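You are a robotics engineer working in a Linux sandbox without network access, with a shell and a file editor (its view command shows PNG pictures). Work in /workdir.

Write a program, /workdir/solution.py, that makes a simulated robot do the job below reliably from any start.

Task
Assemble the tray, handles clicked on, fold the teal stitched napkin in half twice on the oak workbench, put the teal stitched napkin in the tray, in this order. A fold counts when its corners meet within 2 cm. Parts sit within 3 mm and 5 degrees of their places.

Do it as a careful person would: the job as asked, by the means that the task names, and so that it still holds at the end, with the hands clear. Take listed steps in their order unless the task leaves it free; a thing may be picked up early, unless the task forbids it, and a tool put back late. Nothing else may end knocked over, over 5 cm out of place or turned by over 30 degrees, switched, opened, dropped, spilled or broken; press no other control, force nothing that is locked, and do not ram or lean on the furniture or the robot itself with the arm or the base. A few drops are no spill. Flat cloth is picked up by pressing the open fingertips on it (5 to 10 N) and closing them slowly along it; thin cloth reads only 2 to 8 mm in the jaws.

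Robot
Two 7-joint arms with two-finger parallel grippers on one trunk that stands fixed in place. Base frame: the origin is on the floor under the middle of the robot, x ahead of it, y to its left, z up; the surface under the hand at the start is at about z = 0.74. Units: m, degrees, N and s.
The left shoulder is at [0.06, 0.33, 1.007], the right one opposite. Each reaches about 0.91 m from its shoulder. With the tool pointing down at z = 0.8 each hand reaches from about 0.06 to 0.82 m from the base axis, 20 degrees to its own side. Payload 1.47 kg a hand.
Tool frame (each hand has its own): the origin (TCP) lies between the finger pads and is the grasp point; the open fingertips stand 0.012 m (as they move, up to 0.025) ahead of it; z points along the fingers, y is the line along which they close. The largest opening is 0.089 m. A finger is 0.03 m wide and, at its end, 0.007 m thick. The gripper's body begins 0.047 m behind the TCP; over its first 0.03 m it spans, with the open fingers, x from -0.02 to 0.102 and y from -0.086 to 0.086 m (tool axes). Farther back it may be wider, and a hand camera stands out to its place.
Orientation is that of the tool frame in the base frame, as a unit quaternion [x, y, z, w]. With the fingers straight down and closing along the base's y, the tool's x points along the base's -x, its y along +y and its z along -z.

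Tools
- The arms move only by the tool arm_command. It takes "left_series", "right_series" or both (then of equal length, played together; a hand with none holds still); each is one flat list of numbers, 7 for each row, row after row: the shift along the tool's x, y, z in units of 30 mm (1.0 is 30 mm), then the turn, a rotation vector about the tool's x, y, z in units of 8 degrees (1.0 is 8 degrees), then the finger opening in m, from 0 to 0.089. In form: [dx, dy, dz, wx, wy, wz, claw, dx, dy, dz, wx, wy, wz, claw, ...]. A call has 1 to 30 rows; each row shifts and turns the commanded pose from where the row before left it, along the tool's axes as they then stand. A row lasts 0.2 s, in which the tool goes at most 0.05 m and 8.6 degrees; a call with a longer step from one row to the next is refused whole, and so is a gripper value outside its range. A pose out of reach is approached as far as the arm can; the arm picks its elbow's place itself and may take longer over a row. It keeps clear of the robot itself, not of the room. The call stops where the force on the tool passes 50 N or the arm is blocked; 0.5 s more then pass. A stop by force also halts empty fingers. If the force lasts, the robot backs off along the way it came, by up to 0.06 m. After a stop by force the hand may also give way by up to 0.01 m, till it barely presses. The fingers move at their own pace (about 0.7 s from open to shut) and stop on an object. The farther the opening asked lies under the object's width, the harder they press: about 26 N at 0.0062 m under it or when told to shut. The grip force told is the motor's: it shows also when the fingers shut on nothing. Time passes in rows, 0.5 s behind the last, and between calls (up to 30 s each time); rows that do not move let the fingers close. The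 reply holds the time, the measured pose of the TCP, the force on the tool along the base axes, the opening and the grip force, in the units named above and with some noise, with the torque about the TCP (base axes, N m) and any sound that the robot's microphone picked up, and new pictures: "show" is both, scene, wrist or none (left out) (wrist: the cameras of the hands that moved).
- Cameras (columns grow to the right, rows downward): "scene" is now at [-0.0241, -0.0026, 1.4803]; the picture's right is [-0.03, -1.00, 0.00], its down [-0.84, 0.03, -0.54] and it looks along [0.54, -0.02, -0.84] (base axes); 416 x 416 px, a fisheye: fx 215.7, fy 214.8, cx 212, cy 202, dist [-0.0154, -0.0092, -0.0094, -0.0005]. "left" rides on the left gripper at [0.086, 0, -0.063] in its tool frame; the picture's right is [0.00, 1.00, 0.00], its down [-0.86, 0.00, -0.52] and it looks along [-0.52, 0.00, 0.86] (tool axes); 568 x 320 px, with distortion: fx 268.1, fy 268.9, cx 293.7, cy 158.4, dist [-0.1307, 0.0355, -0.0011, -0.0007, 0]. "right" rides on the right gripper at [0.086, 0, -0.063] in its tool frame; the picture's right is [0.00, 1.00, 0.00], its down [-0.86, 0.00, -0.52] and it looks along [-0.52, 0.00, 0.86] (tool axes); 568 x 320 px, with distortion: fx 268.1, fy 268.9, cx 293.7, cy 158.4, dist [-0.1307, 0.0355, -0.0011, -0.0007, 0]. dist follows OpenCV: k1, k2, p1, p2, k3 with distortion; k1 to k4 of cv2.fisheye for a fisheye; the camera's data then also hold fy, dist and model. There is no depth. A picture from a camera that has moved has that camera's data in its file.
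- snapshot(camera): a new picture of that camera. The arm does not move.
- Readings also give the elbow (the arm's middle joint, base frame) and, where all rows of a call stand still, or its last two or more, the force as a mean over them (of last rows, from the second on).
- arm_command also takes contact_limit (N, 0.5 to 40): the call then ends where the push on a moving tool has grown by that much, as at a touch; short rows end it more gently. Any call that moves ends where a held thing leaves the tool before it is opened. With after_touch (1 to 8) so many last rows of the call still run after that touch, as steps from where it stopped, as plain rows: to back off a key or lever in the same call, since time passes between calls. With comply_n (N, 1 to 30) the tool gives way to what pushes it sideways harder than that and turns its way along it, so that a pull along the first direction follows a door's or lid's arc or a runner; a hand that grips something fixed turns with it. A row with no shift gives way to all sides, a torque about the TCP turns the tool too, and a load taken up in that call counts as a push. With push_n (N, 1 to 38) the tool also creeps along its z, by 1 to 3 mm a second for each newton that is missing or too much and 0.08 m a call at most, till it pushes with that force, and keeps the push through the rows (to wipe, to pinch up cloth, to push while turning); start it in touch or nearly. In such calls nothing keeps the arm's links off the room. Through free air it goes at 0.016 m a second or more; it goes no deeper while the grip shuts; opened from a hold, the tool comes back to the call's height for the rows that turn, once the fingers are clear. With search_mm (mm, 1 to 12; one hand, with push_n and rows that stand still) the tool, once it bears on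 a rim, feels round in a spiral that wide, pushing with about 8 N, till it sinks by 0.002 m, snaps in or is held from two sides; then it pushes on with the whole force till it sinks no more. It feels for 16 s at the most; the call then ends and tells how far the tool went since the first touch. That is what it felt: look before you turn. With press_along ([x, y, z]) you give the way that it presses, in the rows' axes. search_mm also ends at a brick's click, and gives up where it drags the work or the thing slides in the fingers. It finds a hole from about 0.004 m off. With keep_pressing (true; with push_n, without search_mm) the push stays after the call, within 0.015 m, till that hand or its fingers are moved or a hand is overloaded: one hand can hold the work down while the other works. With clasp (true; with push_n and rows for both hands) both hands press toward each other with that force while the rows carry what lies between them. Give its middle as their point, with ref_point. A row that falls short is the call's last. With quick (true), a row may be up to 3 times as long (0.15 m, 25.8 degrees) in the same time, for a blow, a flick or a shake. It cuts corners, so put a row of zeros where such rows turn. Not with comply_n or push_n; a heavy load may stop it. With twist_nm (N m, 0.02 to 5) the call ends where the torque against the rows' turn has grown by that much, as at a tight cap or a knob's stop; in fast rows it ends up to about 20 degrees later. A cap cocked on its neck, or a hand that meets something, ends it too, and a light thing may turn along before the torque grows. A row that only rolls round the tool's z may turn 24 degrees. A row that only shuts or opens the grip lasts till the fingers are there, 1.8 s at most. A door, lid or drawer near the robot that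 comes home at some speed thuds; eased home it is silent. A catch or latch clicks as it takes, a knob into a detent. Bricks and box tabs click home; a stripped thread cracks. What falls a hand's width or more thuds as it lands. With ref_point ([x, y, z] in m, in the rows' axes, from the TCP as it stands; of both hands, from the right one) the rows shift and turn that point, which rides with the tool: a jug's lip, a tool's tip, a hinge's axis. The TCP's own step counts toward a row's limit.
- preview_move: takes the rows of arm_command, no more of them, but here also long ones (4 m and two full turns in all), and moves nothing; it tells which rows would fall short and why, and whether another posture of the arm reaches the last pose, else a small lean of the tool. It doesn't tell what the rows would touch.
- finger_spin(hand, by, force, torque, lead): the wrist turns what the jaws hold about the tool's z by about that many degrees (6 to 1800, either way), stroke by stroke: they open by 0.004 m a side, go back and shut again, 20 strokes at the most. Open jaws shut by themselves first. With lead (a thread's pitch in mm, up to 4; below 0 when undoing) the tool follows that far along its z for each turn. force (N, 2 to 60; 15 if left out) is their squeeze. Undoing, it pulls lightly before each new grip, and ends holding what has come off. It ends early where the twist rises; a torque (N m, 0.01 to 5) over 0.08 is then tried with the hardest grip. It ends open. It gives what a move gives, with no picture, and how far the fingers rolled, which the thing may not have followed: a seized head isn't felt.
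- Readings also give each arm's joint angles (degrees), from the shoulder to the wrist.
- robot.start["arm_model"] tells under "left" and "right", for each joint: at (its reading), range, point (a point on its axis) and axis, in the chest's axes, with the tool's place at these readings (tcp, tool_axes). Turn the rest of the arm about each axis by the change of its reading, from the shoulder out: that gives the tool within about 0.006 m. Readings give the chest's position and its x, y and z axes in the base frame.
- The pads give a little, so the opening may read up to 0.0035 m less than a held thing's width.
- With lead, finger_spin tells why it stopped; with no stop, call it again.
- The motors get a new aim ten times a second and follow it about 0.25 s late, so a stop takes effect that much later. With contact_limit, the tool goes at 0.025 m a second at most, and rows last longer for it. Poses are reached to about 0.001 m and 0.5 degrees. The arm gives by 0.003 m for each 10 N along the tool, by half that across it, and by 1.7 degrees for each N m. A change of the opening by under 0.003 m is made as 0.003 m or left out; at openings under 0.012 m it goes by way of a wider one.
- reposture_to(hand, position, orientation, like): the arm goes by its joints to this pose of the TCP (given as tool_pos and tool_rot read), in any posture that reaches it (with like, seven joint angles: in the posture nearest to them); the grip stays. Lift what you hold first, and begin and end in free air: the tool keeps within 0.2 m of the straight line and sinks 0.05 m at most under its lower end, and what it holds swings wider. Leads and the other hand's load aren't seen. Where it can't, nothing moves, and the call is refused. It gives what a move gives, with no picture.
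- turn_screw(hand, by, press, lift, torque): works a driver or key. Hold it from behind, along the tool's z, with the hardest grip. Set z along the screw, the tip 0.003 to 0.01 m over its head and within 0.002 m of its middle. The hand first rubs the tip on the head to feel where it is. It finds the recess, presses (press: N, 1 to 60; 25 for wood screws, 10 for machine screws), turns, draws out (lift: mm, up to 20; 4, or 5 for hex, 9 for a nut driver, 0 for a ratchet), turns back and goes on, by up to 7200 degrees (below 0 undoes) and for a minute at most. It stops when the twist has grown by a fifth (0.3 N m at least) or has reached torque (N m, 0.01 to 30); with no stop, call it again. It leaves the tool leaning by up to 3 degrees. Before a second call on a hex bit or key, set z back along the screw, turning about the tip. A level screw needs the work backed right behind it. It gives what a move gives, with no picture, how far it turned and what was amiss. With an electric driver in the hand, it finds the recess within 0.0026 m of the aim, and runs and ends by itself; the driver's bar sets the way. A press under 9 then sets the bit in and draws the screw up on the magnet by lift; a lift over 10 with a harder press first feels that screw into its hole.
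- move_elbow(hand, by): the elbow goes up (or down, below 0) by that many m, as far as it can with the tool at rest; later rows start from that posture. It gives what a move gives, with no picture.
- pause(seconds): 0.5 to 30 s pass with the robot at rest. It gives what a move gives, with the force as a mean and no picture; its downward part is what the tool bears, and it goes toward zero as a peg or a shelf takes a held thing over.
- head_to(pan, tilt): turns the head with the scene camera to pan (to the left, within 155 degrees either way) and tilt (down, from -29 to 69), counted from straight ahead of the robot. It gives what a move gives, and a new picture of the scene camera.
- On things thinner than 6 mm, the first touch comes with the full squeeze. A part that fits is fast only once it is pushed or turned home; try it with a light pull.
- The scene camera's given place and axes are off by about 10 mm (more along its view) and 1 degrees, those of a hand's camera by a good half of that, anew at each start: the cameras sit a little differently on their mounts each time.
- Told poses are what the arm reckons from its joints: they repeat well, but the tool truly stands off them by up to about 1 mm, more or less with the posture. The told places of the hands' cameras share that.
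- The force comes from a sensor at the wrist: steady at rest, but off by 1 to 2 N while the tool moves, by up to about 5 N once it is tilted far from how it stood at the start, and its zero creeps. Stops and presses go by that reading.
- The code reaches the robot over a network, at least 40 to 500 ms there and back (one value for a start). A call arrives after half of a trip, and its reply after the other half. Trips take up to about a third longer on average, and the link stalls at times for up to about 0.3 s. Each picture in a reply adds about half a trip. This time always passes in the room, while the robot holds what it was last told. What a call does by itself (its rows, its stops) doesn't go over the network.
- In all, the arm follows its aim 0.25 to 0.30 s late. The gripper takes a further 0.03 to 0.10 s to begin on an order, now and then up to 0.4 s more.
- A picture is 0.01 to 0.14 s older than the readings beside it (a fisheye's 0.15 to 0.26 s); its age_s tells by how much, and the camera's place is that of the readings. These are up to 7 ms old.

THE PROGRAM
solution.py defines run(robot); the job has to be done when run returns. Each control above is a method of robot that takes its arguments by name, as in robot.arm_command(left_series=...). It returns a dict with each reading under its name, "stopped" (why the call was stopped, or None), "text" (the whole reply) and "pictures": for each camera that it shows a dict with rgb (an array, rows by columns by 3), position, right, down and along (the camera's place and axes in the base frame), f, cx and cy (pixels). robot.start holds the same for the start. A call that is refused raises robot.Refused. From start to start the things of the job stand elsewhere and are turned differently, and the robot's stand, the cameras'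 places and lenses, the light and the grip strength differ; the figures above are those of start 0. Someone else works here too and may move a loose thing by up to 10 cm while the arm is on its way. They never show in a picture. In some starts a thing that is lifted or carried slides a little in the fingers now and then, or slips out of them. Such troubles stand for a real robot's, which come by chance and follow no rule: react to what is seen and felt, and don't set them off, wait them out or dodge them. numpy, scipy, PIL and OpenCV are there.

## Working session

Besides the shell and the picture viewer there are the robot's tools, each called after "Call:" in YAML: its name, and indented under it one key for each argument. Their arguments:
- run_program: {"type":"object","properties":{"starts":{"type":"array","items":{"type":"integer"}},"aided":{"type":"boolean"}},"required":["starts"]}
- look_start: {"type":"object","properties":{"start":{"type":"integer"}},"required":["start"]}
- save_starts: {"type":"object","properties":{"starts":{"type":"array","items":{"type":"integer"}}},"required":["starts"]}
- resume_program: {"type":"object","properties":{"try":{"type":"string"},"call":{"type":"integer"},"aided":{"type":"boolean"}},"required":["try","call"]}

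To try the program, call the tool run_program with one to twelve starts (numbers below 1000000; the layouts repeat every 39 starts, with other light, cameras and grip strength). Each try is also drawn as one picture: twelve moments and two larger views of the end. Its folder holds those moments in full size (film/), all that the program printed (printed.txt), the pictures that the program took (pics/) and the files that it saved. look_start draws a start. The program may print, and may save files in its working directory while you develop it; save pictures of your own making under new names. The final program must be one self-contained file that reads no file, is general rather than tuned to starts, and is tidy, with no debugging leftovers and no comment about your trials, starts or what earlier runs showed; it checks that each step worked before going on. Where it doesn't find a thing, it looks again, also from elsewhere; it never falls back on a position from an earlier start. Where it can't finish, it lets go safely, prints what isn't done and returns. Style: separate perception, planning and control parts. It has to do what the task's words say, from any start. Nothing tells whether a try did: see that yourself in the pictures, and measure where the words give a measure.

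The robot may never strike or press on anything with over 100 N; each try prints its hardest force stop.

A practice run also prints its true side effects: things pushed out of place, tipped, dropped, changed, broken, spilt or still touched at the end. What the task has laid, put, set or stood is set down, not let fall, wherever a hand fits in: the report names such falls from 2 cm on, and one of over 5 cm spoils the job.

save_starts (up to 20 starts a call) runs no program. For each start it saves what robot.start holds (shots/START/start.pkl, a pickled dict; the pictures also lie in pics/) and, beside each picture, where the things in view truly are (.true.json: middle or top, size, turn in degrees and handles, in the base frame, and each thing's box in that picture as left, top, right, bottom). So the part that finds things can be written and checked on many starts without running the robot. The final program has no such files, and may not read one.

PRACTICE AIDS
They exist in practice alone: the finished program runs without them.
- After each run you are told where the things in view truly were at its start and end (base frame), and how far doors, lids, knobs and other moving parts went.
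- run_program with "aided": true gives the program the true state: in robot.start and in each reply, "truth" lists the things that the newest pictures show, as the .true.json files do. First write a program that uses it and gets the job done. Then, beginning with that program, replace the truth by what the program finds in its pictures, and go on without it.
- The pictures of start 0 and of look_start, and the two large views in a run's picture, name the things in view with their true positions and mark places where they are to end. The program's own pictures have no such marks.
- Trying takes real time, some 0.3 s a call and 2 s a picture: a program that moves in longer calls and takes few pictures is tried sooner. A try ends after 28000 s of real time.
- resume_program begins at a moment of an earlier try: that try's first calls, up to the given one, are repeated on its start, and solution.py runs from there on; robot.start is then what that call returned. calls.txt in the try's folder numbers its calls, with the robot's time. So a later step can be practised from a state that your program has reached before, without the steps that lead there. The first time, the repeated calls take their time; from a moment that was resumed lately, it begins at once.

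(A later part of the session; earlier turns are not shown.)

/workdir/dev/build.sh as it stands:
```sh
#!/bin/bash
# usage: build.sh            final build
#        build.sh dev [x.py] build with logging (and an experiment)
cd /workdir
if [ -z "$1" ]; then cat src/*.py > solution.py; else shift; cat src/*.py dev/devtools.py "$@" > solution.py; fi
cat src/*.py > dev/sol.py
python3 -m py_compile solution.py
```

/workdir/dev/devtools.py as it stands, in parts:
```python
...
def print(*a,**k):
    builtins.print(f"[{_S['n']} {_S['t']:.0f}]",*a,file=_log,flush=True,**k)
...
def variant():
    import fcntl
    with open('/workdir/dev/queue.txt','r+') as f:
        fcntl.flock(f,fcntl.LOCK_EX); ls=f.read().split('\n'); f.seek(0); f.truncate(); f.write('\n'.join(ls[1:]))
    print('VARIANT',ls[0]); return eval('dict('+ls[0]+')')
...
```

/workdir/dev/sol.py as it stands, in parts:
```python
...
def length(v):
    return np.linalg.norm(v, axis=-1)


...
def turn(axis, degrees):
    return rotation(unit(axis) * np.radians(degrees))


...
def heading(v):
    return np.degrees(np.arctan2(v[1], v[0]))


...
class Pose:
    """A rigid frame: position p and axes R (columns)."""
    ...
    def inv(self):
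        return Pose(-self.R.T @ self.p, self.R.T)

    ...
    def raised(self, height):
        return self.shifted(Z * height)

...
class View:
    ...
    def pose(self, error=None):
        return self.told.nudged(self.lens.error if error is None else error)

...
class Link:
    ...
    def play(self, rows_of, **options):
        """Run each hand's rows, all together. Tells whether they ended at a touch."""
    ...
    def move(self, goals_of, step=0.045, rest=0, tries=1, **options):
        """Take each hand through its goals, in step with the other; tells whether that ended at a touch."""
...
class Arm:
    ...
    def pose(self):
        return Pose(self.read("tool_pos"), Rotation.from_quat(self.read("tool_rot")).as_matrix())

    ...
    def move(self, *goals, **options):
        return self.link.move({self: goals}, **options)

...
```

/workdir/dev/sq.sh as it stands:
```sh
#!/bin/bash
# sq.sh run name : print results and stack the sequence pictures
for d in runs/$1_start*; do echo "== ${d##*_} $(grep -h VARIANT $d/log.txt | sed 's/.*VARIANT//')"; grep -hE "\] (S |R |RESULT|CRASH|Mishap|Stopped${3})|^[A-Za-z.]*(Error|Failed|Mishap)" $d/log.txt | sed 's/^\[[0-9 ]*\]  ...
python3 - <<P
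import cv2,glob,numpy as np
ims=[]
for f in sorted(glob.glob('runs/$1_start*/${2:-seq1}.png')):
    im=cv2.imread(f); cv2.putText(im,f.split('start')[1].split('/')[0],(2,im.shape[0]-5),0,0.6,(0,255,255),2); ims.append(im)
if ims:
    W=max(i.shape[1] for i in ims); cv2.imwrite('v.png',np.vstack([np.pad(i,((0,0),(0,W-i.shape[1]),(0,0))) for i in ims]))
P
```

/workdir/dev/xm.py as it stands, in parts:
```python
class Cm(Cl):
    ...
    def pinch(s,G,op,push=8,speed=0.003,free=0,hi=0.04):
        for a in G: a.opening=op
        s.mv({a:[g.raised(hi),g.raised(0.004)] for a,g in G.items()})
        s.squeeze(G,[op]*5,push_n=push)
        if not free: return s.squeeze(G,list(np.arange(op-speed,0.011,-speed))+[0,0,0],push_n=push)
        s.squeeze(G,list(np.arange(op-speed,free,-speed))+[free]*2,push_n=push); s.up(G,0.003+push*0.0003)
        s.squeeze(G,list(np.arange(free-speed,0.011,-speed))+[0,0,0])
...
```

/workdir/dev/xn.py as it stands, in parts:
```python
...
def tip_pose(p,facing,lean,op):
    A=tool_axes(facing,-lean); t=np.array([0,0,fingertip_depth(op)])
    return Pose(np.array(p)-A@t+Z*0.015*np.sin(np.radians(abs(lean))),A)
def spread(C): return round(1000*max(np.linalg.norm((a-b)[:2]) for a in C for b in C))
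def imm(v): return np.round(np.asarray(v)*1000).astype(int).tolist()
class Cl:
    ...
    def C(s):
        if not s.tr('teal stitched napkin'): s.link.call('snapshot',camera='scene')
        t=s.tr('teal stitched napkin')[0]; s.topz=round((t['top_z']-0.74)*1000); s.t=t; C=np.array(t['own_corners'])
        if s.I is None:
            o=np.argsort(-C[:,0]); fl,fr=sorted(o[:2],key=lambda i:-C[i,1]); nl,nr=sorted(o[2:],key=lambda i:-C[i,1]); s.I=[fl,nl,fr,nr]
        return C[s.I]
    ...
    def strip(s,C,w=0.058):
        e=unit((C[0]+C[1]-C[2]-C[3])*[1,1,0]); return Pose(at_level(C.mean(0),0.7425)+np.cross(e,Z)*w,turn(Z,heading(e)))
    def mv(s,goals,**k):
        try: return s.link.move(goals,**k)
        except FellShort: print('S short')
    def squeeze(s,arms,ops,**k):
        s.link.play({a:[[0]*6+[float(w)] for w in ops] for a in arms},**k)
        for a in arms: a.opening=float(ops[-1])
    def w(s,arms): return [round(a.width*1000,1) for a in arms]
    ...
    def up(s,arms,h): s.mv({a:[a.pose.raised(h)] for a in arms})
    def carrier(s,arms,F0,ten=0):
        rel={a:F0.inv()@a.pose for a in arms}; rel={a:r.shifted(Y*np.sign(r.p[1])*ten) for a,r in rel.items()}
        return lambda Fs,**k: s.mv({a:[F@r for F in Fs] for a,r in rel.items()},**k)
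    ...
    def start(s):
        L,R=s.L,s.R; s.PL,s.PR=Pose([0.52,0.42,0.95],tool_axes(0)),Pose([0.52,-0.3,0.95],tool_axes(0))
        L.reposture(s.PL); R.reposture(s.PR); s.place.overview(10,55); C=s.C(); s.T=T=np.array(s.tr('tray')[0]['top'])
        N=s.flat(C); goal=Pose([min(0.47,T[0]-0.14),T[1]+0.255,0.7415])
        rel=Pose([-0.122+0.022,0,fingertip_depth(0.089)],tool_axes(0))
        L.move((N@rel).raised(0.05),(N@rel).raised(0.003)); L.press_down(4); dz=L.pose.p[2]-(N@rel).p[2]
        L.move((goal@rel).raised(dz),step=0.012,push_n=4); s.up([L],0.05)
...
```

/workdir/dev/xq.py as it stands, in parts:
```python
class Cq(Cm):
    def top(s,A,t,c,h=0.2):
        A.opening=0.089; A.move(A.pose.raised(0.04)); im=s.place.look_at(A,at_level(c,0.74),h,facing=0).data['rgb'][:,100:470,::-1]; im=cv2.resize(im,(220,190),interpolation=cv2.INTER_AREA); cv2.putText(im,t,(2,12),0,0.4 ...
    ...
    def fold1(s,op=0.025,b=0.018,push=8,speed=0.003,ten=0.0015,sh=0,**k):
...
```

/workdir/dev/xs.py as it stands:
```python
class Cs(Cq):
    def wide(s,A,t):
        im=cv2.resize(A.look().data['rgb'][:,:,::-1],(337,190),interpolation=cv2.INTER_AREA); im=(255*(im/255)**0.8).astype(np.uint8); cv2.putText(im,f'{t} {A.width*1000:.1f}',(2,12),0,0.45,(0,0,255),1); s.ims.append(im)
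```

```bash
cd /workdir && dev/sq.sh 049 seq1 | grep -v ^late
```

```text
== start0  op=0.03,a=0.003
R1 [[1,-1],[-1,-1]] 12 w [2.9,2.9] in [-9,13,-10,13] hang [-113,-106,-121,-119]
probe 0.03 0.003 15 [7.2] [7.2] [[-44,55,-52],[-24,49,-6]]
pinch2 [7.2] [[6,-10],[8,-11],[12,0],[13,2]]
mid [[126,48,18],[45,46,86],[-111,62,-2],[-111,54,-1]]
R2 115 [[78,31,-6],[-18,-21,17],[-30,-2,-6],[-30,-8,-4]] 34
== start1  op=0.046,a=-0.003
R1 [[4,1],[-2,1]] 12 w [2.0,1.7] in [-9,14,-9,13] hang [-117,-119,-122,-118]
probe 0.046 -0.003 15 [6.1] [2.9] [[-20,50,-15],[-25,46,-8]]
pinch2 [7.2] [[11,-22],[13,-18],[16,1],[16,1]]
mid [[130,37,15],[51,46,73],[-103,60,-2],[-106,58,-1]]
R2 128 [[87,24,-7],[-14,-20,21],[-36,-1,-7],[-38,-3,-6]] 29
== start2  op=0.038,a=-0.003
R1 [[-5,-13],[15,-13]] 13 w [2.1,1.7] in [-10,15,-12,9] hang [-118,-112,-112,-126]
probe 0.038 -0.003 15 [3.2] [2.3] [[-17,43,-10],[1,60,21]]
pinch2 [4.8] [[13,-18],[0,-22],[12,5],[14,2]]
mid [[42,44,73],[45,35,75],[-113,52,-2],[-100,68,5]]
R2 32 [[15,-4,20],[-17,-5,-7],[-6,-4,-7],[8,13,-5]] 28
== start22  op=0.038,a=0.003
R1 [[2,0],[-2,0]] 11 w [2.1,2.3] in [-10,13,-8,14] hang [-119,-119,-119,-116]
probe 0.038 0.003 15 [2.7] [2.7] [[-23,48,-13],[-24,47,-9]]
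pinch2 [8.0] [[4,-13],[5,-13],[14,5],[15,5]]
mid [[44,51,70],[40,58,74],[-108,62,-2],[-108,62,-1]]
R2 33 [[16,-7,16],[14,-3,16],[-15,6,-17],[-15,5,-16]] 34
== start33  op=0.025,a=-0.003
R1 [[-1,-9],[11,-10]] 14 w [2.0,4.9] in [-9,17,-11,11] hang [-119,-105,-110,-122]
probe 0.025 -0.003 15 [2.3] [2.0] [[-15,44,0],[0,60,9]]
pinch2 [2.0] [[10,-15],[7,-15],[10,3],[11,3]]
mid [[75,75,14],[45,37,88],[-117,54,0],[-108,67,3]]
R2 135 [[91,6,-9],[-16,-16,21],[-43,-1,-7],[-32,11,-6]] 30
== start4  op=0.025,a=0.003
R1 [[1,-1],[-2,-1]] 12 w [1.5,3.2] in [-9,14,-10,13] hang [-118,-116,-122,-119]
probe 0.025 0.003 15 [2.9] [2.9] [[-21,44,-9],[-21,48,-6]]
pinch2 [2.1] [[0,-21],[6,-14],[8,1],[9,0]]
mid [[109,66,24],[34,48,97],[-116,57,-2],[-114,59,1]]
R2 133 [[95,5,-9],[-18,-14,20],[-38,4,-7],[-38,5,-3]] 29
== start5  op=0.03,a=-0.002
R1 [[3,-4],[9,-5]] 11 w [1.9,4.8] in [-9,15,-11,10] hang [-117,-116,-113,-122]
probe 0.03 -0.002 15 [8.0] [8.0] [[-40,51,-52],[-25,50,-15]]
pinch2 [3.5] [[6,-18],[7,-18],[12,1],[12,2]]
mid [[40,29,85],[47,33,91],[-113,56,-2],[-109,60,1]]
R2 16 [[6,-8,11],[-8,-3,3],[-1,3,-8],[3,8,-5]] 31
== start7  op=0.04,a=-0.01
R1 [[3,1],[-3,0]] 12 w [2.0,3.6] in [-10,14,-11,12] hang [-118,-120,-120,-116]
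probe 0.04 -0.01 15 [5.2] [2.8] [[-13,50,-1],[-19,42,6]]
pinch2 [7.6] [[11,-16],[13,-12],[15,3],[15,1]]
mid [[122,59,25],[41,53,80],[-107,61,-2],[-109,57,4]]
R2 127 [[91,16,-5],[-26,-20,12],[-32,4,-7],[-34,-1,1]] 34
```

```bash
cd /workdir && for r in 031 032 045 046; do echo "#### $r"; for d in runs/${r}_start*; do echo "${d##*_} $(grep -h VARIANT $d/log.txt | sed 's/.*VARIANT//; s/dict//g; s/a=([^)]*),//' | cut -c1-70) | $(grep -hE "RESULT1" $d/log.txt | sed 's/.*RESULT1 //; s/, /,/g' | cut -d' ' -f1 | head -1) | $(grep -hE "S (pinch2|pinch w|held)" $d/log.txt | tail -1| sed 's/^\[[0-9 ]*\] S //; s/, /,/g' | cut -c1-60) | $(grep -hE "RESULT2" $d/log.txt | sed 's/.*RESULT2 //; s/, /,/g' | head -1)"; done; done
```

```text
#### 031
start0  op=0.045,ten=0.0,sh=0.003 | [[-17.0,-8.0],[-6.0,-8.0]] |  | 12.5 [[-103,65,-3],[-99,57,-3],[-105,68,-3],[-96,62,3]] 0.765
start1  op=0.062,ten=0.0015,sh=0.0015 | [[-1.0,0.0],[-2.0,-2.0]] |  | 175.6 [[-121,100,-3],[-85,85,6],[-107,-75,-3],[-91,56,15]] 0.773
start11  op=0.04,ten=0.003,sh=0.0015 | [[-1.0,3.0],[-5.0,2.0]] |  | 11.3 [[-102,50,-2],[-94,56,-3],[-103,57,-2],[-94,58,3]] 0.76
start12  op=0.04,ten=0.0015,sh=0.003 | [[-15.0,-7.0],[-2.0,-7.0]] |  | 11.0 [[-97,64,-2],[-93,63,-3],[-101,69,-1],[-90,69,2]] 0.765
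start13  op=0.045,ten=0.0015,sh=0.0015,b=0.028 | [[-5.0,-4.0],[-6.0,-4.0]] |  | 23.2 [[-102,58,-2],[-93,55,-3],[-96,78,-3],[-89,71,1]] 0.762
start2  op=0.045,ten=0.0015,sh=0.0015,b=0.014 | [[4.0,3.0],[-5.0,1.0]] |  | 74.7 [[-120,27,-3],[-86,79,-3],[-133,21,-3],[-88,71,-1]] 0.766
start22  op=0.04,ten=0.0,sh=0.0 | [[1.0,-2.0],[3.0,-2.0]] |  | 25.2 [[-101,57,-1],[-90,67,-3],[-104,46,-2],[-95,54,2]] 0.757
start24  op=0.045,ten=0.0015,sh=0.0045 | [[-15.0,-4.0],[-19.0,-4.0]] |  | 29.1 [[-100,70,-3],[-96,53,-4],[-118,72,-3],[-96,56,2]] 0.768
start26  op=0.045,ten=0.0,sh=0.0 | [[-4.0,-2.0],[-4.0,-3.0]] |  | 190.8 [[-116,109,-3],[-46,100,6],[-153,-58,-3],[-54,77,8]] 0.78
start4  op=0.045,ten=0.003,sh=0.003 | [[-14.0,-12.0],[1.0,-10.0]] |  | 26.9 [[-92,73,-1],[-94,60,-3],[-112,68,-3],[-86,75,2]] 0.761
start61  op=0.045,ten=0.003,sh=0.0 | [[-14.0,-4.0],[-4.0,-6.0]] |  | 47.5 [[-102,65,-3],[-60,60,-3],[-107,67,-3],[-94,67,1]] 0.765
start9  op=0.036,ten=0.0015,sh=0.0015 | [[-18.0,-10.0],[-3.0,-10.0]] |  | 24.7 [[-82,76,-3],[-71,67,-4],[-84,88,-3],[-71,83,1]] 0.759
#### 032
start0  op2=0.04,off=0.03,sh=-0.0015,op3=0.034,in3=0.016,lean=10,ze=0.006 | [[14.0,0.0],[12.0,-1.0]] |  | 23.4 [[-98,49,-2],[-90,71,-3],[-103,56,-2],[-95,71,0]] 0.794
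start1  op2=0.036,off=0.032,lean=10,ze=0.006 | [[5.0,-2.0],[10.0,-2.0]] |  | 27.7 [[-99,58,-3],[-92,62,-3],[-118,64,-3],[-93,76,-2]] 0.792
start11  op2=0.06,off=0.025 | [[1.0,-2.0],[0.0,-3.0]] |  | 12.2 [[-88,71,-1],[-86,66,-3],[-94,63,-3],[-90,59,0]] 0.78
start12  op2=0.032,off=0.03,sh=-0.0015,op3=0.034,in3=0.016 | [[-2.0,-2.0],[5.0,-2.0]] |  | 19.9 [[-92,67,-3],[-85,61,-4],[-99,75,-3],[-91,80,-1]] 0.77
start13  op2=0.04,off=0.025,sh=-0.0015,op3=0.034,in3=0.016 | [[4.0,1.0],[-2.0,1.0]] |  | 62.2 [[-88,77,-3],[-56,69,2],[-93,19,-3],[-67,32,15]] 0.766
start2  op2=0.04,off=0.03 | [[2.0,-1.0],[-2.0,-1.0]] |  | 10.0 [[-102,53,-2],[-96,58,-3],[-106,58,-1],[-99,58,3]] 0.761
start22  op2=0.04,off=0.025,lean=10,ze=0.006 | [[4.0,2.0],[-4.0,2.0]] |  | 17.2 [[-102,53,-3],[-93,61,-3],[-105,60,-3],[-107,51,2]] 0.764
start24  op2=0.04,off=0.02 | [[-18.0,-11.0],[-1.0,-11.0]] |  | 25.6 [[-98,64,-3],[-105,48,-3],[-112,68,-3],[-92,70,0]] 0.772
start4  op2=0.06,off=0.02,lean=10,ze=0.006 | [[4.0,3.0],[-3.0,2.0]] |  | 11.7 [[-91,53,-3],[-84,57,-3],[-95,59,-3],[-95,53,2]] 0.766
start9  op2=0.036,off=0.025 | [[2.0,0.0],[-1.0,-1.0]] |  | 20.0 [[-97,62,-2],[-91,64,-3],[-111,63,-3],[-102,67,2]] 0.761
#### 045
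start0  b=(op=0.048),c='edge' | [[3,2],[-2,1]] | pinch2 [7.2,7.2,6.7] [[-20,4],[-21,4],[22,4],[22,4]] | 26 [-95,46] [[-9,-14],[2,-1],[3,8],[6,7]] 29 hang [-107,-98,-92,-98]
start1  b=(op=0.06),c='edge' | [[3,1],[-1,1]] | pinch2 [6.4,3.5] [[-29,3],[-33,5],[27,4],[30,2]] | 16 [-86,38] [[-2,1],[7,7],[-5,-3],[0,-4]] 42 hang [-97,-92,-101,-96]
start10  b=(op=0.04),c='along' | [[3,-7],[12,-7]] | pinch2 [3.3] [[-22,6],[-25,8],[21,5],[22,5]] | 17 [-96,40] [[-3,-8],[2,6],[-5,-6],[6,8]] 21 hang [-109,-105,-112,-102]
start12  b=(op=0.06),c='along' | [[-2,-2],[-1,-2]] | pinch2 [6.4,2.9] [[-28,1],[-32,4],[28,3],[34,5]] | 11 [-86,37] [[-4,-6],[4,2],[-3,3],[5,2]] 31 hang [-97,-93,-99,-93]
start13  b=(op=0.048),c='side' | [[1,1],[-2,0]] | pinch2 [7.2,7.2,7.2] [[-22,6],[-24,7],[22,5],[24,6]] | 20 [-96,47] [[-6,-8],[1,-9],[3,10],[3,6]] 22 hang [-106,-101,-93,-95]
start2  b=(op=0.06),c='side' | [[2,-4],[11,-5]] | pinch2 [2.7] [[-32,3],[-34,5],[30,9],[33,7]] | 21 [-88,37] [[-6,-7],[-1,3],[-2,-5],[9,8]] 24 hang [-101,-98,-103,-92]
start22  b=(op=0.04),c='edge' | [[2,-6],[13,-7]] | pinch2 [5.3,4.0] [[-20,6],[-22,8],[22,8],[23,7]] | 20 [-97,41] [[-3,-8],[0,2],[-4,-4],[7,9]] 20 hang [-106,-106,-110,-98]
start27  b=(op=0.054),c='across' | [[3,1],[-2,1]] | pinch2 [3.2] [[-30,4],[-33,6],[25,8],[28,9]] | 16 [-91,41] [[-2,-9],[9,3],[-7,2],[2,5]] 26 hang [-101,-96,-108,-100]
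start33  b=(op=0.04),c='across' | [[3,0],[-2,0]] | pinch2 [6.1,2.9] [[-20,6],[-26,9],[20,5],[30,7]] | 13 [-93,35] [[-5,-6],[2,3],[-2,2],[6,2]] 30 hang [-106,-103,-110,-102]
start4  b=(op=0.054),c='side' | [[4,1],[-1,1]] | pinch2 [6.8,6.1,4.7] [[-29,17],[-34,19],[28,9],[29,7]] | 36 [-84,48] [[-12,-15],[3,1],[-5,4],[14,11]] 30 hang [-105,-91,-98,-97]
start5  b=(op=0.048),c='across' | [[-1,-5],[8,-6]] | pinch2 [7.2,7.2,7.2] [[-18,3],[-24,7],[19,2],[20,2]] | 168 [-70,31] [[71,-35],[13,22],[-94,-3],[10,15]] 33 hang [-126,-95,-126,-100]
start7  b=(op=0.054),c='along' | [[3,-6],[12,-7]] | pinch2 [6.4,2.8] [[-28,9],[-31,11],[23,2],[33,6]] | 21 [-87,43] [[4,-5],[4,1],[-12,-4],[5,8]] 18 hang [-93,-95,-105,-87]
#### 046
start0  DOUBLE=0.042,INSET=0.033 | [[4,0],[0,0]] | pinch w 5.5 aim [52.8,-0.2] in [-6,-5,-10,-1] lat [9,9,7,12] | 26 [[2,-11],[10,-1],[-16,2],[3,11]] 27 hang [-102,-98,-121,-101]
start1  DOUBLE=0.042,INSET=0.033 | [[-14,-8],[-2,-8]] | pinch w 7.5 aim [49.6,-1.0] in [-1,-1,-1,-3] lat [4,1,4,6] | 32 [[4,-1],[11,-11],[-13,10],[-4,3]] 36 hang [-95,-101,-109,-98]
start11  DOUBLE=0.038,INSET=0.028 | [[2,1],[-2,0]] | pinch w 6.8 aim [55.0,2.7] in [-10,-1,7,8] lat [6,6,5,8] | 40 [[-9,-21],[1,-12],[1,18],[6,16]] 19 hang [-98,-93,-95,-94]
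start12  DOUBLE=0.038,INSET=0.033 | [[3,-1],[0,-1]] | pinch w 6.7 aim [54.3,2.6] in [2,17,3,10] lat [10,5,8,10] | 27 [[2,-7],[11,4],[-16,-1],[4,4]] 28 hang [-102,-97,-121,-102]
start2  DOUBLE=0.038,INSET=0.033 | [[2,0],[-1,0]] | pinch w 6.3 aim [50.5,-3.8] in [-3,-6,11,-9] lat [12,3,7,3] | 28 [[-3,-8],[2,-10],[1,19],[-1,-2]] 33 hang [-100,-97,-93,-101]
start21  DOUBLE=0.04,INSET=0.033 | [[3,1],[-1,0]] | pinch w 7.1 aim [55.0,-0.1] in [-6,-1,10,12] lat [7,4,6,7] | 34 [[-4,-18],[2,-13],[-2,16],[5,15]] 18 hang [-103,-98,-97,-97]
start22  DOUBLE=0.038,INSET=0.028 | [[2,0],[0,-1]] | pinch w 6.1 aim [45.4,-11.8] in [-22,-21,-19,5] lat [3,3,2,7 | 39 [[-3,-12],[1,-12],[-14,3],[17,21]] 20 hang [-103,-100,-114,-104]
start24  DOUBLE=0.04,INSET=0.033 | [[2,-1],[0,-1]] | pinch w 4.3 aim [55.2,4.1] in [-4,12,6,6] lat [9,6,6,9] | 31 [[-3,-17],[6,-7],[-4,14],[1,11]] 18 hang [-104,-97,-102,-101]
start3  DOUBLE=0.042,INSET=0.028 | [[3,1],[-2,0]] | pinch w 6.5 aim [48.7,-9.3] in [-22,-14,-4,13] lat [3,3,3,6] | 46 [[-10,-17],[-1,-10],[-7,7],[17,20]] 26 hang [-104,-100,-103,-102]
start33  DOUBLE=0.04,INSET=0.028 | [[3,1],[-3,0]] | pinch w 7.2 aim [44.2,5.3] in [-19,31,-6,8] lat [6,-1,6,8] | 64 [[-21,-12],[41,-9],[-21,5],[1,16]] 28 hang [-104,-96,-103,-100]
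start4  DOUBLE=0.042,INSET=0.028 | [[5,1],[0,0]] | pinch w 6.1 aim [48.0,-10.9] in [-26,-25,-3,13] lat [3,4,4,8 | 50 [[-10,-18],[-3,-13],[-6,9],[19,22]] 26 hang [-105,-101,-104,-102]
start7  DOUBLE=0.04,INSET=0.028 | [[-14,-8],[-2,-8]] | pinch w 6.0 aim [55.1,2.5] in [4,0,-3,3] lat [10,6,7,11] | 24 [[6,-1],[5,-10],[-11,8],[0,4]] 20 hang [-100,-103,-114,-100]
```

```bash
cd /workdir && cat > dev/x_s4.py <<'E'
class Cv(Ct):
    def fold2(s,op=0.04,a=0.01,off=0.0,push=8,speed=0.003,lean=20,e=0.012,ze=0.01,rel=0.03,hh=0.9,sp=3,offs=(0,0.04,-0.04),back=0.02,pace=0.006):
        L=s.L; C=s.C(); F=s.strip(C); half=length(C[0]+C[1]-C[2]-C[3])/4
        E=F@Pose([half-a-op/2,off,0]); flap=a+op; face=heading(-F.R[:,1])
        s.pinch({L:tip_pose(E.p,face,0,op)},op,push,speed); ws=s.w([L])
        own=E.inv()(C[:2].mean(0)); mv=s.carrier([L],E); r=half-flap
        def goal(B):
            b=F.inv()(B[2:].mean(0)); return F@Pose([b[0]+flap+e,b[1]-own[1],0])
        at=lambda g,x,h,l:g@Pose([x,0,h],turn(Y,-l))
        g=goal(s.C()); x0=g.inv()(E.p)[0]
        arc=lambda g,t:at(g,x0*(1+np.cos(t*np.pi))/2,hh*r*np.sin(t*np.pi)+ze*t,lean*t)
        mv([arc(g,t) for t in(0.1,0.2,0.35,0.5,0.65,0.8,0.9,1.0)],step=0.012,rest=2); s.squeeze([L],[rel]*4)
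        mv([at(g,-0.01,0.04,lean),at(g,-0.01,0.07,0)],step=0.008)
        def res(t):
            s.top(L,t,g([0,-off,0]),0.18); l=F.inv()(s.C()); print('RESULT2',t,spread(l),imm(l-l[2:].mean(0)),s.topz,ws,s.w([L])); return l
        res('hem')
        for o in offs:
            S=g@Pose([0.005+back,o-off,0]); G=tip_pose(S.p,face,0,0.012); L.opening=0.012
            L.move(G.raised(0.05),G.raised(0.008)); s.squeeze([L],[0.012]*5,push_n=sp)
            ops=np.linspace(0.012,0.089,int(0.077/pace)+1); sh=-np.diff(ops)/2*np.sign(L.pose.R[:,1]@F.R[:,0])/0.03
            s.link.play({L:[[0,float(q),0,0,0,0,float(w)] for q,w in zip(sh,ops[1:])]},push_n=sp); L.opening=0.089; s.up([L],0.03); res(str(o))
def experiment(robot):
    K=Cv(robot); K.ims=[]; v=variant(); K.start(); K.fold1(sh=-0.002); K.fold2(**v); cv2.imwrite('seq1.png',np.hstack(K.ims))
E
dev/build.sh dev dev/xn.py dev/xm.py dev/xq.py dev/xs.py dev/xt.py dev/x_s4.py
cat > dev/queue.txt <<'E'
sp=3
sp=3,offs=(0.04,-0.04,0)
sp=1.5
sp=1.5,offs=(-0.04,0,0.04)
sp=7
sp=7,offs=(0.03,0.03,-0.03)
sp=3,a=0.005,back=0.015
sp=3,a=0.005,back=0.015,lean=30,offs=(0.03,-0.03,0.03)
E
```

```text
(no output)
```

Call:
run_program:
  starts: [0,1,2,4,5,7,22,33]
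  aided: true

```text
start 0: the program ran to its end; ended at 104 s after 47 calls; force stops 0; side effects: none; picture: runs/050_start0/film.png
truly, at the start (base frame, m): notched tray side middle [0.588, -0.17, 0.767], turned 0.0 degrees; plain tray side middle [0.588, -0.216, 0.763], turned 0.0 degrees; notched tray side middle [0.588, -0.262, 0.767], turned 0.0 degrees; plain tray side middle [0.588, -0.308, 0.763], turned 0.0 degrees; brass handle middle [0.738, -0.337, 0.744], turned -130.0 degrees; brass handle middle [0.463, -0.348, 0.748], turned -152.0 degrees; teal stitched napkin middle [0.542, 0.271, 0.741], its own corners [[0.634, 0.118, 0.741], [0.694, 0.354, 0.742], [0.456, 0.418, 0.741], [0.395, 0.182, 0.743]], 100% lying open; oak workbench top [0.598, -0.34, 0.74], turned -90.0 degrees; tray top [0.588, -0.025, 0.754], turned -90.0 degrees; tray parts board middle [0.588, -0.16, 0.751], turned -90.0 degrees; napkin tray middle [0.588, -0.025, 0.75], turned -90.0 degrees
truly, at the end (base frame, m): notched tray side middle [0.588, -0.17, 0.767], turned 0.0 degrees; plain tray side middle [0.588, -0.216, 0.763], turned 0.0 degrees; notched tray side middle [0.588, -0.262, 0.767], turned 0.0 degrees; plain tray side middle [0.588, -0.308, 0.763], turned 0.0 degrees; brass handle middle [0.463, -0.348, 0.748], turned -152.0 degrees; teal stitched napkin middle [0.4, 0.19, 0.744], its own corners [[0.339, 0.126, 0.741], [0.347, 0.187, 0.751], [0.35, 0.124, 0.741], [0.342, 0.133, 0.744]], 27% lying open; oak workbench top [0.598, -0.34, 0.74], turned -90.0 degrees; tray top [0.588, -0.025, 0.754], turned -90.0 degrees; tray parts board middle [0.588, -0.16, 0.751], turned -90.0 degrees; napkin tray middle [0.588, -0.025, 0.75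], turned -90.0 degrees

start 1: the program ran to its end; ended at 115 s after 47 calls; force stops 0; side effects: none; picture: runs/050_start1/film.png
truly, at the start (base frame, m): notched tray side middle [0.588, -0.17, 0.767], turned 0.0 degrees; plain tray side middle [0.588, -0.216, 0.763], turned 0.0 degrees; notched tray side middle [0.588, -0.262, 0.767], turned 0.0 degrees; plain tray side middle [0.588, -0.308, 0.763], turned 0.0 degrees; brass handle middle [0.636, -0.119, 0.758], turned -125.0 degrees; brass handle middle [0.58, -0.384, 0.75], turned 47.0 degrees; teal stitched napkin middle [0.62, 0.289, 0.741], its own corners [[0.699, 0.128, 0.741], [0.779, 0.359, 0.742], [0.547, 0.443, 0.741], [0.467, 0.212, 0.743]], 100% lying open; oak workbench top [0.598, -0.34, 0.74], turned -90.0 degrees; tray top [0.588, -0.025, 0.754], turned -90.0 degrees; napkin tray middle [0.588, -0.025, 0.75], turned -90.0 degrees
truly, at the end (base frame, m): notched tray side middle [0.588, -0.17, 0.767], turned 0.0 degrees; plain tray side middle [0.588, -0.216, 0.763], turned 0.0 degrees; notched tray side middle [0.588, -0.262, 0.767], turned 0.0 degrees; plain tray side middle [0.588, -0.308, 0.763], turned 0.0 degrees; brass handle middle [0.636, -0.119, 0.758], turned -125.0 degrees; brass handle middle [0.58, -0.384, 0.75], turned 47.0 degrees; teal stitched napkin middle [0.4, 0.125, 0.743], its own corners [[0.328, 0.082, 0.741], [0.331, 0.093, 0.754], [0.325, 0.085, 0.746], [0.327, 0.084, 0.744]], 27% lying open; oak workbench top [0.598, -0.34, 0.74], turned -90.0 degrees; tray top [0.588, -0.025, 0.754], turned -90.0 degrees; tray parts board middle [0.588, -0.16, 0.751], turned -90.0 degrees; napkin tray middle [0.588, -0.025, 0.75], turned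 -90.0 degrees

start 2: the program ran to its end; ended at 102 s after 47 calls; force stops 0; side effects: none; picture: runs/050_start2/film.png
truly, at the start (base frame, m): notched tray side middle [0.638, -0.27, 0.767], turned 0.0 degrees; plain tray side middle [0.638, -0.316, 0.763], turned 0.0 degrees; notched tray side middle [0.638, -0.362, 0.767], turned 0.0 degrees; plain tray side middle [0.638, -0.408, 0.763], turned 0.0 degrees; brass handle middle [0.73, -0.445, 0.75], turned 35.0 degrees; brass handle middle [0.558, -0.462, 0.75], turned 84.0 degrees; teal stitched napkin middle [0.661, 0.178, 0.741], its own corners [[0.826, 0.109, 0.741], [0.735, 0.335, 0.742], [0.505, 0.246, 0.741], [0.596, 0.019, 0.743]], 100% lying open; oak workbench top [0.648, -0.44, 0.74], turned -90.0 degrees; tray top [0.638, -0.125, 0.754], turned -90.0 degrees; napkin tray middle [0.638, -0.125, 0.75], turned -90.0 degrees
truly, at the end (base frame, m): notched tray side middle [0.638, -0.27, 0.767], turned 0.0 degrees; plain tray side middle [0.638, -0.316, 0.763], turned 0.0 degrees; notched tray side middle [0.638, -0.362, 0.767], turned 0.0 degrees; plain tray side middle [0.638, -0.408, 0.763], turned 0.0 degrees; brass handle middle [0.558, -0.462, 0.75], turned 84.0 degrees; teal stitched napkin middle [0.449, 0.071, 0.743], its own corners [[0.396, -0.003, 0.741], [0.392, 0.019, 0.752], [0.404, 0.007, 0.748], [0.397, 0.004, 0.744]], 27% lying open; tray top [0.638, -0.125, 0.754], turned -90.0 degrees; tray parts board middle [0.638, -0.26, 0.751], turned -90.0 degrees; napkin tray middle [0.638, -0.125, 0.75], turned -90.0 degrees

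start 4: the program ran to its end; ended at 109 s after 47 calls; force stops 0; side effects: none; picture: runs/050_start4/film.png
truly, at the start (base frame, m): notched tray side middle [0.588, -0.17, 0.767], turned 0.0 degrees; plain tray side middle [0.588, -0.216, 0.763], turned 0.0 degrees; notched tray side middle [0.588, -0.262, 0.767], turned 0.0 degrees; plain tray side middle [0.588, -0.308, 0.763], turned 0.0 degrees; brass handle middle [0.62, -0.43, 0.747], turned 50.0 degrees; brass handle middle [0.529, -0.4, 0.75], turned -177.0 degrees; teal stitched napkin middle [0.567, 0.287, 0.741], its own corners [[0.732, 0.219, 0.741], [0.64, 0.445, 0.742], [0.41, 0.354, 0.741], [0.503, 0.128, 0.743]], 100% lying open; oak workbench top [0.598, -0.34, 0.74], turned -90.0 degrees; tray top [0.588, -0.025, 0.754], turned -90.0 degrees; tray parts board middle [0.588, -0.16, 0.751], turned -90.0 degrees; napkin tray middle [0.588, -0.025, 0.75], turned -90.0 degrees
truly, at the end (base frame, m): notched tray side middle [0.588, -0.17, 0.767], turned 0.0 degrees; plain tray side middle [0.588, -0.216, 0.763], turned 0.0 degrees; notched tray side middle [0.588, -0.262, 0.767], turned 0.0 degrees; plain tray side middle [0.588, -0.308, 0.763], turned 0.0 degrees; brass handle middle [0.62, -0.43, 0.747], turned 50.0 degrees; brass handle middle [0.529, -0.4, 0.75], turned -177.0 degrees; teal stitched napkin middle [0.4, 0.166, 0.744], its own corners [[0.34, 0.104, 0.741], [0.343, 0.112, 0.753], [0.346, 0.103, 0.743], [0.343, 0.108, 0.744]], 26% lying open; oak workbench top [0.598, -0.34, 0.74], turned -90.0 degrees; tray top [0.588, -0.025, 0.754], turned -90.0 degrees; tray parts board middle [0.588, -0.16, 0.751], turned -90.0 degrees; napkin tray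 middle [0.588, -0.025, 0.75], turned -90.0 degrees

start 5: the program ran to its end; ended at 115 s after 47 calls; force stops 0; side effects: none; picture: runs/050_start5/film.png
truly, at the start (base frame, m): notched tray side middle [0.588, -0.17, 0.767], turned 0.0 degrees; plain tray side middle [0.588, -0.216, 0.763], turned 0.0 degrees; notched tray side middle [0.588, -0.262, 0.767], turned 0.0 degrees; plain tray side middle [0.588, -0.308, 0.763], turned 0.0 degrees; brass handle middle [0.693, -0.371, 0.75], turned 72.0 degrees; brass handle middle [0.604, -0.414, 0.749], turned 12.0 degrees; teal stitched napkin middle [0.557, 0.253, 0.741], its own corners [[0.713, 0.165, 0.741], [0.649, 0.401, 0.742], [0.41, 0.338, 0.741], [0.474, 0.103, 0.743]], 100% lying open; oak workbench top [0.598, -0.34, 0.74], turned -90.0 degrees; tray top [0.588, -0.025, 0.754], turned -90.0 degrees; tray parts board middle [0.588, -0.16, 0.751], turned -90.0 degrees; napkin tray middle [0.588, -0.025, 0.75], turned -90.0 degrees
truly, at the end (base frame, m): notched tray side middle [0.588, -0.17, 0.767], turned 0.0 degrees; plain tray side middle [0.588, -0.216, 0.763], turned 0.0 degrees; notched tray side middle [0.588, -0.262, 0.767], turned 0.0 degrees; plain tray side middle [0.588, -0.308, 0.763], turned 0.0 degrees; teal stitched napkin middle [0.401, 0.169, 0.743], its own corners [[0.342, 0.101, 0.741], [0.34, 0.118, 0.747], [0.345, 0.112, 0.744], [0.344, 0.106, 0.744]], 27% lying open; oak workbench top [0.598, -0.34, 0.74], turned -90.0 degrees; tray top [0.588, -0.025, 0.754], turned -90.0 degrees; tray parts board middle [0.588, -0.16, 0.751], turned -90.0 degrees; napkin tray middle [0.588, -0.025, 0.75], turned -90.0 degrees

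start 7: the program ran to its end; ended at 106 s after 47 calls; force stops 0; side effects: none; picture: runs/050_start7/film.png
truly, at the start (base frame, m): notched tray side middle [0.588, -0.22, 0.767], turned 0.0 degrees; plain tray side middle [0.588, -0.266, 0.763], turned 0.0 degrees; notched tray side middle [0.588, -0.312, 0.767], turned 0.0 degrees; plain tray side middle [0.588, -0.358, 0.763], turned 0.0 degrees; brass handle middle [0.609, -0.177, 0.757], turned -108.0 degrees; brass handle middle [0.479, -0.405, 0.75], turned -11.0 degrees; teal stitched napkin middle [0.559, 0.209, 0.741], its own corners [[0.667, 0.066, 0.741], [0.703, 0.308, 0.742], [0.459, 0.346, 0.741], [0.424, 0.104, 0.743]], 100% lying open; oak workbench top [0.598, -0.39, 0.74], turned -90.0 degrees; tray top [0.588, -0.075, 0.754], turned -90.0 degrees; tray parts board middle [0.588, -0.21, 0.751], turned -90.0 degrees; napkin tray middle [0.588, -0.075, 0.75], turned -90.0 degrees
truly, at the end (base frame, m): notched tray side middle [0.588, -0.22, 0.767], turned 0.0 degrees; plain tray side middle [0.588, -0.266, 0.763], turned 0.0 degrees; notched tray side middle [0.588, -0.312, 0.767], turned 0.0 degrees; plain tray side middle [0.588, -0.358, 0.763], turned 0.0 degrees; brass handle middle [0.609, -0.177, 0.757], turned -108.0 degrees; brass handle middle [0.479, -0.405, 0.75], turned -11.0 degrees; teal stitched napkin middle [0.397, 0.122, 0.743], its own corners [[0.34, 0.053, 0.741], [0.341, 0.07, 0.747], [0.341, 0.063, 0.743], [0.342, 0.053, 0.744]], 27% lying open; oak workbench top [0.598, -0.39, 0.74], turned -90.0 degrees; tray top [0.588, -0.075, 0.754], turned -90.0 degrees; tray parts board middle [0.588, -0.21, 0.751], turned -90.0 degrees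; napkin tray middle [0.588, -0.075, 0.75], turned -90.0 degrees

start 22: the program ran to its end; ended at 112 s after 47 calls; force stops 0; side effects: none; picture: runs/050_start22/film.png
truly, at the start (base frame, m): notched tray side middle [0.588, -0.32, 0.767], turned 0.0 degrees; plain tray side middle [0.588, -0.366, 0.763], turned 0.0 degrees; notched tray side middle [0.588, -0.412, 0.767], turned 0.0 degrees; plain tray side middle [0.588, -0.458, 0.763], turned 0.0 degrees; brass handle middle [0.666, -0.487, 0.75], turned -1.0 degrees; brass handle middle [0.491, -0.508, 0.75], turned -82.0 degrees; teal stitched napkin middle [0.551, 0.112, 0.741], its own corners [[0.685, -0.008, 0.741], [0.673, 0.236, 0.742], [0.426, 0.227, 0.741], [0.438, -0.017, 0.743]], 100% lying open; oak workbench top [0.598, -0.49, 0.74], turned -90.0 degrees; tray top [0.588, -0.175, 0.754], turned -90.0 degrees; napkin tray middle [0.588, -0.175, 0.75], turned -90.0 degrees; tray parts board middle [0.588, -0.31, 0.751], turned -90.0 degrees
truly, at the end (base frame, m): notched tray side middle [0.588, -0.32, 0.767], turned 0.0 degrees; plain tray side middle [0.588, -0.366, 0.763], turned 0.0 degrees; notched tray side middle [0.588, -0.412, 0.767], turned 0.0 degrees; plain tray side middle [0.588, -0.458, 0.763], turned 0.0 degrees; brass handle middle [0.491, -0.508, 0.75], turned -82.0 degrees; teal stitched napkin middle [0.401, 0.028, 0.743], its own corners [[0.347, -0.039, 0.741], [0.341, -0.033, 0.746], [0.352, -0.04, 0.742], [0.349, -0.033, 0.742]], 27% lying open; oak workbench top [0.598, -0.49, 0.74], turned -90.0 degrees; tray top [0.588, -0.175, 0.754], turned -90.0 degrees; tray parts board middle [0.588, -0.31, 0.751], turned -90.0 degrees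; napkin tray middle [0.588, -0.175, 0.75], turned -90.0 degrees

start 33: the program ran to its end; ended at 113 s after 47 calls; force stops 0; side effects: none; picture: runs/050_start33/film.png
truly, at the start (base frame, m): notched tray side middle [0.638, -0.17, 0.767], turned 0.0 degrees; plain tray side middle [0.638, -0.216, 0.763], turned 0.0 degrees; notched tray side middle [0.638, -0.262, 0.767], turned 0.0 degrees; plain tray side middle [0.638, -0.308, 0.763], turned 0.0 degrees; brass handle middle [0.688, -0.238, 0.764], turned -4.0 degrees; brass handle middle [0.568, -0.393, 0.75], turned -41.0 degrees; teal stitched napkin middle [0.648, 0.294, 0.741], its own corners [[0.814, 0.229, 0.741], [0.718, 0.453, 0.742], [0.49, 0.358, 0.741], [0.586, 0.134, 0.743]], 100% lying open; oak workbench top [0.648, -0.34, 0.74], turned -90.0 degrees; tray top [0.638, -0.025, 0.754], turned -90.0 degrees; tray parts board middle [0.638, -0.16, 0.751], turned -90.0 degrees; napkin tray middle [0.638, -0.025, 0.75], turned -90.0 degrees
truly, at the end (base frame, m): notched tray side middle [0.638, -0.17, 0.767], turned 0.0 degrees; plain tray side middle [0.638, -0.216, 0.763], turned 0.0 degrees; notched tray side middle [0.638, -0.262, 0.767], turned 0.0 degrees; plain tray side middle [0.638, -0.308, 0.763], turned 0.0 degrees; brass handle middle [0.568, -0.393, 0.75], turned -41.0 degrees; teal stitched napkin middle [0.449, 0.175, 0.743], its own corners [[0.391, 0.104, 0.741], [0.384, 0.129, 0.745], [0.401, 0.113, 0.743], [0.391, 0.113, 0.744]], 28% lying open; oak workbench top [0.648, -0.34, 0.74], turned -90.0 degrees; tray top [0.638, -0.025, 0.754], turned -90.0 degrees; tray parts board middle [0.638, -0.16, 0.751], turned -90.0 degrees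; napkin tray middle [0.638, -0.025, 0.75], turned -90.0 degrees
```

```bash
cd /workdir && dev/sq.sh 050 seq1 | grep -v ^late | sed 's/ w \[.*//'
```

```text
== start0  sp=1.5
R1 [[-7,-6],[-2,-6]] 14
R2 hem 73 [[66,2,3],[69,-4,6],[-3,2,-2],[3,-2,2]] 26 [3.5] [88.7]
R2 0 67 [[64,1,12],[37,-10,32],[-3,2,-2],[3,-2,2]] 34 [3.5] [88.7]
R2 0.04 53 [[50,1,18],[6,-12,26],[-3,2,-2],[3,-2,2]] 28 [3.5] [88.7]
R2 -0.04 63 [[57,-7,9],[-6,-9,-2],[-3,2,-2],[3,-2,2]] 23 [3.5] [88.7]
== start1  sp=3,offs=(0.04,-0.04,0)
R1 [[2,0],[-2,-1]] 12
R2 hem 73 [[72,0,11],[71,-1,15],[-1,0,-2],[1,0,2]] 22 [8.1] [88.4]
R2 0.04 14 [[13,0,12],[3,1,5],[-1,0,-2],[1,0,2]] 21 [8.1] [88.7]
R2 -0.04 14 [[11,-4,13],[3,2,4],[-1,0,-2],[1,0,2]] 15 [8.1] [88.7]
R2 0 11 [[10,-4,12],[2,2,4],[-1,0,-2],[1,0,2]] 14 [8.1] [88.4]
== start2  sp=7,offs=(0.03,0.03,-0.03)
R1 [[-5,-5],[-2,-5]] 12
R2 hem 79 [[73,-3,14],[75,-9,17],[-3,0,-2],[3,0,2]] 40 [3.6] [88.8]
R2 0.03 21 [[18,-2,7],[7,-8,7],[-3,0,-2],[3,0,2]] 24 [3.6] [88.8]
R2 0.03 22 [[18,1,9],[7,-8,6],[-4,0,-2],[4,0,2]] 24 [3.6] [88.8]
R2 -0.03 22 [[18,5,9],[7,-7,6],[-4,0,-2],[4,0,2]] 15 [3.6] [88.4]
== start22  sp=3
R1 [[-8,-4],[-2,-5]] 13
R2 hem 79 [[67,-1,22],[75,-9,21],[-4,1,-2],[4,-1,2]] 38 [2.7] [88.8]
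R2 0 15 [[12,2,4],[0,-5,1],[-3,0,-2],[3,0,2]] 22 [2.7] [88.8]
R2 0.04 14 [[11,2,4],[1,-5,1],[-3,1,-1],[3,-1,1]] 22 [2.7] [88.8]
R2 -0.04 13 [[3,7,5],[-4,-4,1],[-3,1,-1],[3,-1,1]] 16 [2.7] [88.8]
== start33  sp=7
R1 [[-11,-6],[-1,-7]] 12
R2 hem 65 [[49,-11,34],[57,-19,37],[-5,-1,-2],[5,1,2]] 40 [3.2] [88.7]
R2 0 26 [[21,3,3],[4,-8,1],[-5,-1,-2],[5,1,2]] 22 [3.2] [88.7]
R2 0.04 27 [[21,6,4],[4,-7,1],[-5,-1,-2],[5,1,2]] 22 [3.2] [88.7]
R2 -0.04 26 [[20,7,3],[5,-10,1],[-4,0,-2],[4,0,2]] 13 [3.2] [88.4]
== start4  sp=1.5,offs=(-0.04,0,0.04)
R1 [[-4,-4],[-2,-5]] 14
R2 hem 69 [[65,-2,22],[66,-6,22],[-2,1,-2],[2,-1,2]] 32 [4.7] [88.7]
R2 -0.04 71 [[67,-12,24],[-1,-5,1],[-3,1,-1],[3,-1,1]] 26 [4.7] [88.7]
R2 0 9 [[5,-3,14],[-2,-5,1],[-2,1,-2],[2,-1,2]] 25 [4.7] [88.7]
R2 0.04 9 [[6,-1,11],[-3,-5,1],[-2,1,-2],[2,-1,2]] 25 [4.7] [88.3]
== start5  sp=3,a=0.005,back=0.015
R1 [[-3,-4],[-2,-5]] 12
R2 hem 40 [[37,-3,29],[29,-7,30],[-3,1,-2],[3,-1,2]] 32 [8.0] [88.8]
R2 0 19 [[16,-2,6],[8,-2,2],[-2,1,-2],[2,-1,2]] 29 [8.0] [88.8]
R2 0.04 20 [[18,2,5],[9,-2,2],[-2,1,-2],[2,-1,2]] 27 [8.0] [88.8]
R2 -0.04 17 [[15,3,5],[8,-2,2],[-2,1,-2],[2,-1,2]] 15 [8.0] [88.8]
== start7  sp=3,a=0.005,back=0.015,lean=30,offs=(0.03,-0.03,0.03)
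R1 [[3,1],[-3,1]] 11
R2 hem 41 [[39,-10,26],[31,-5,29],[0,1,-2],[0,-1,2]] 31 [7.6] [88.8]
R2 0.03 17 [[16,-3,4],[10,-1,1],[1,1,-2],[-1,-1,2]] 18 [7.6] [88.8]
R2 -0.03 18 [[17,-2,5],[10,-1,1],[1,1,-2],[-1,-1,2]] 16 [7.6] [88.3]
R2 0.03 17 [[17,0,5],[10,0,1],[0,1,-2],[0,-1,2]] 16 [7.6] [88.8]
```

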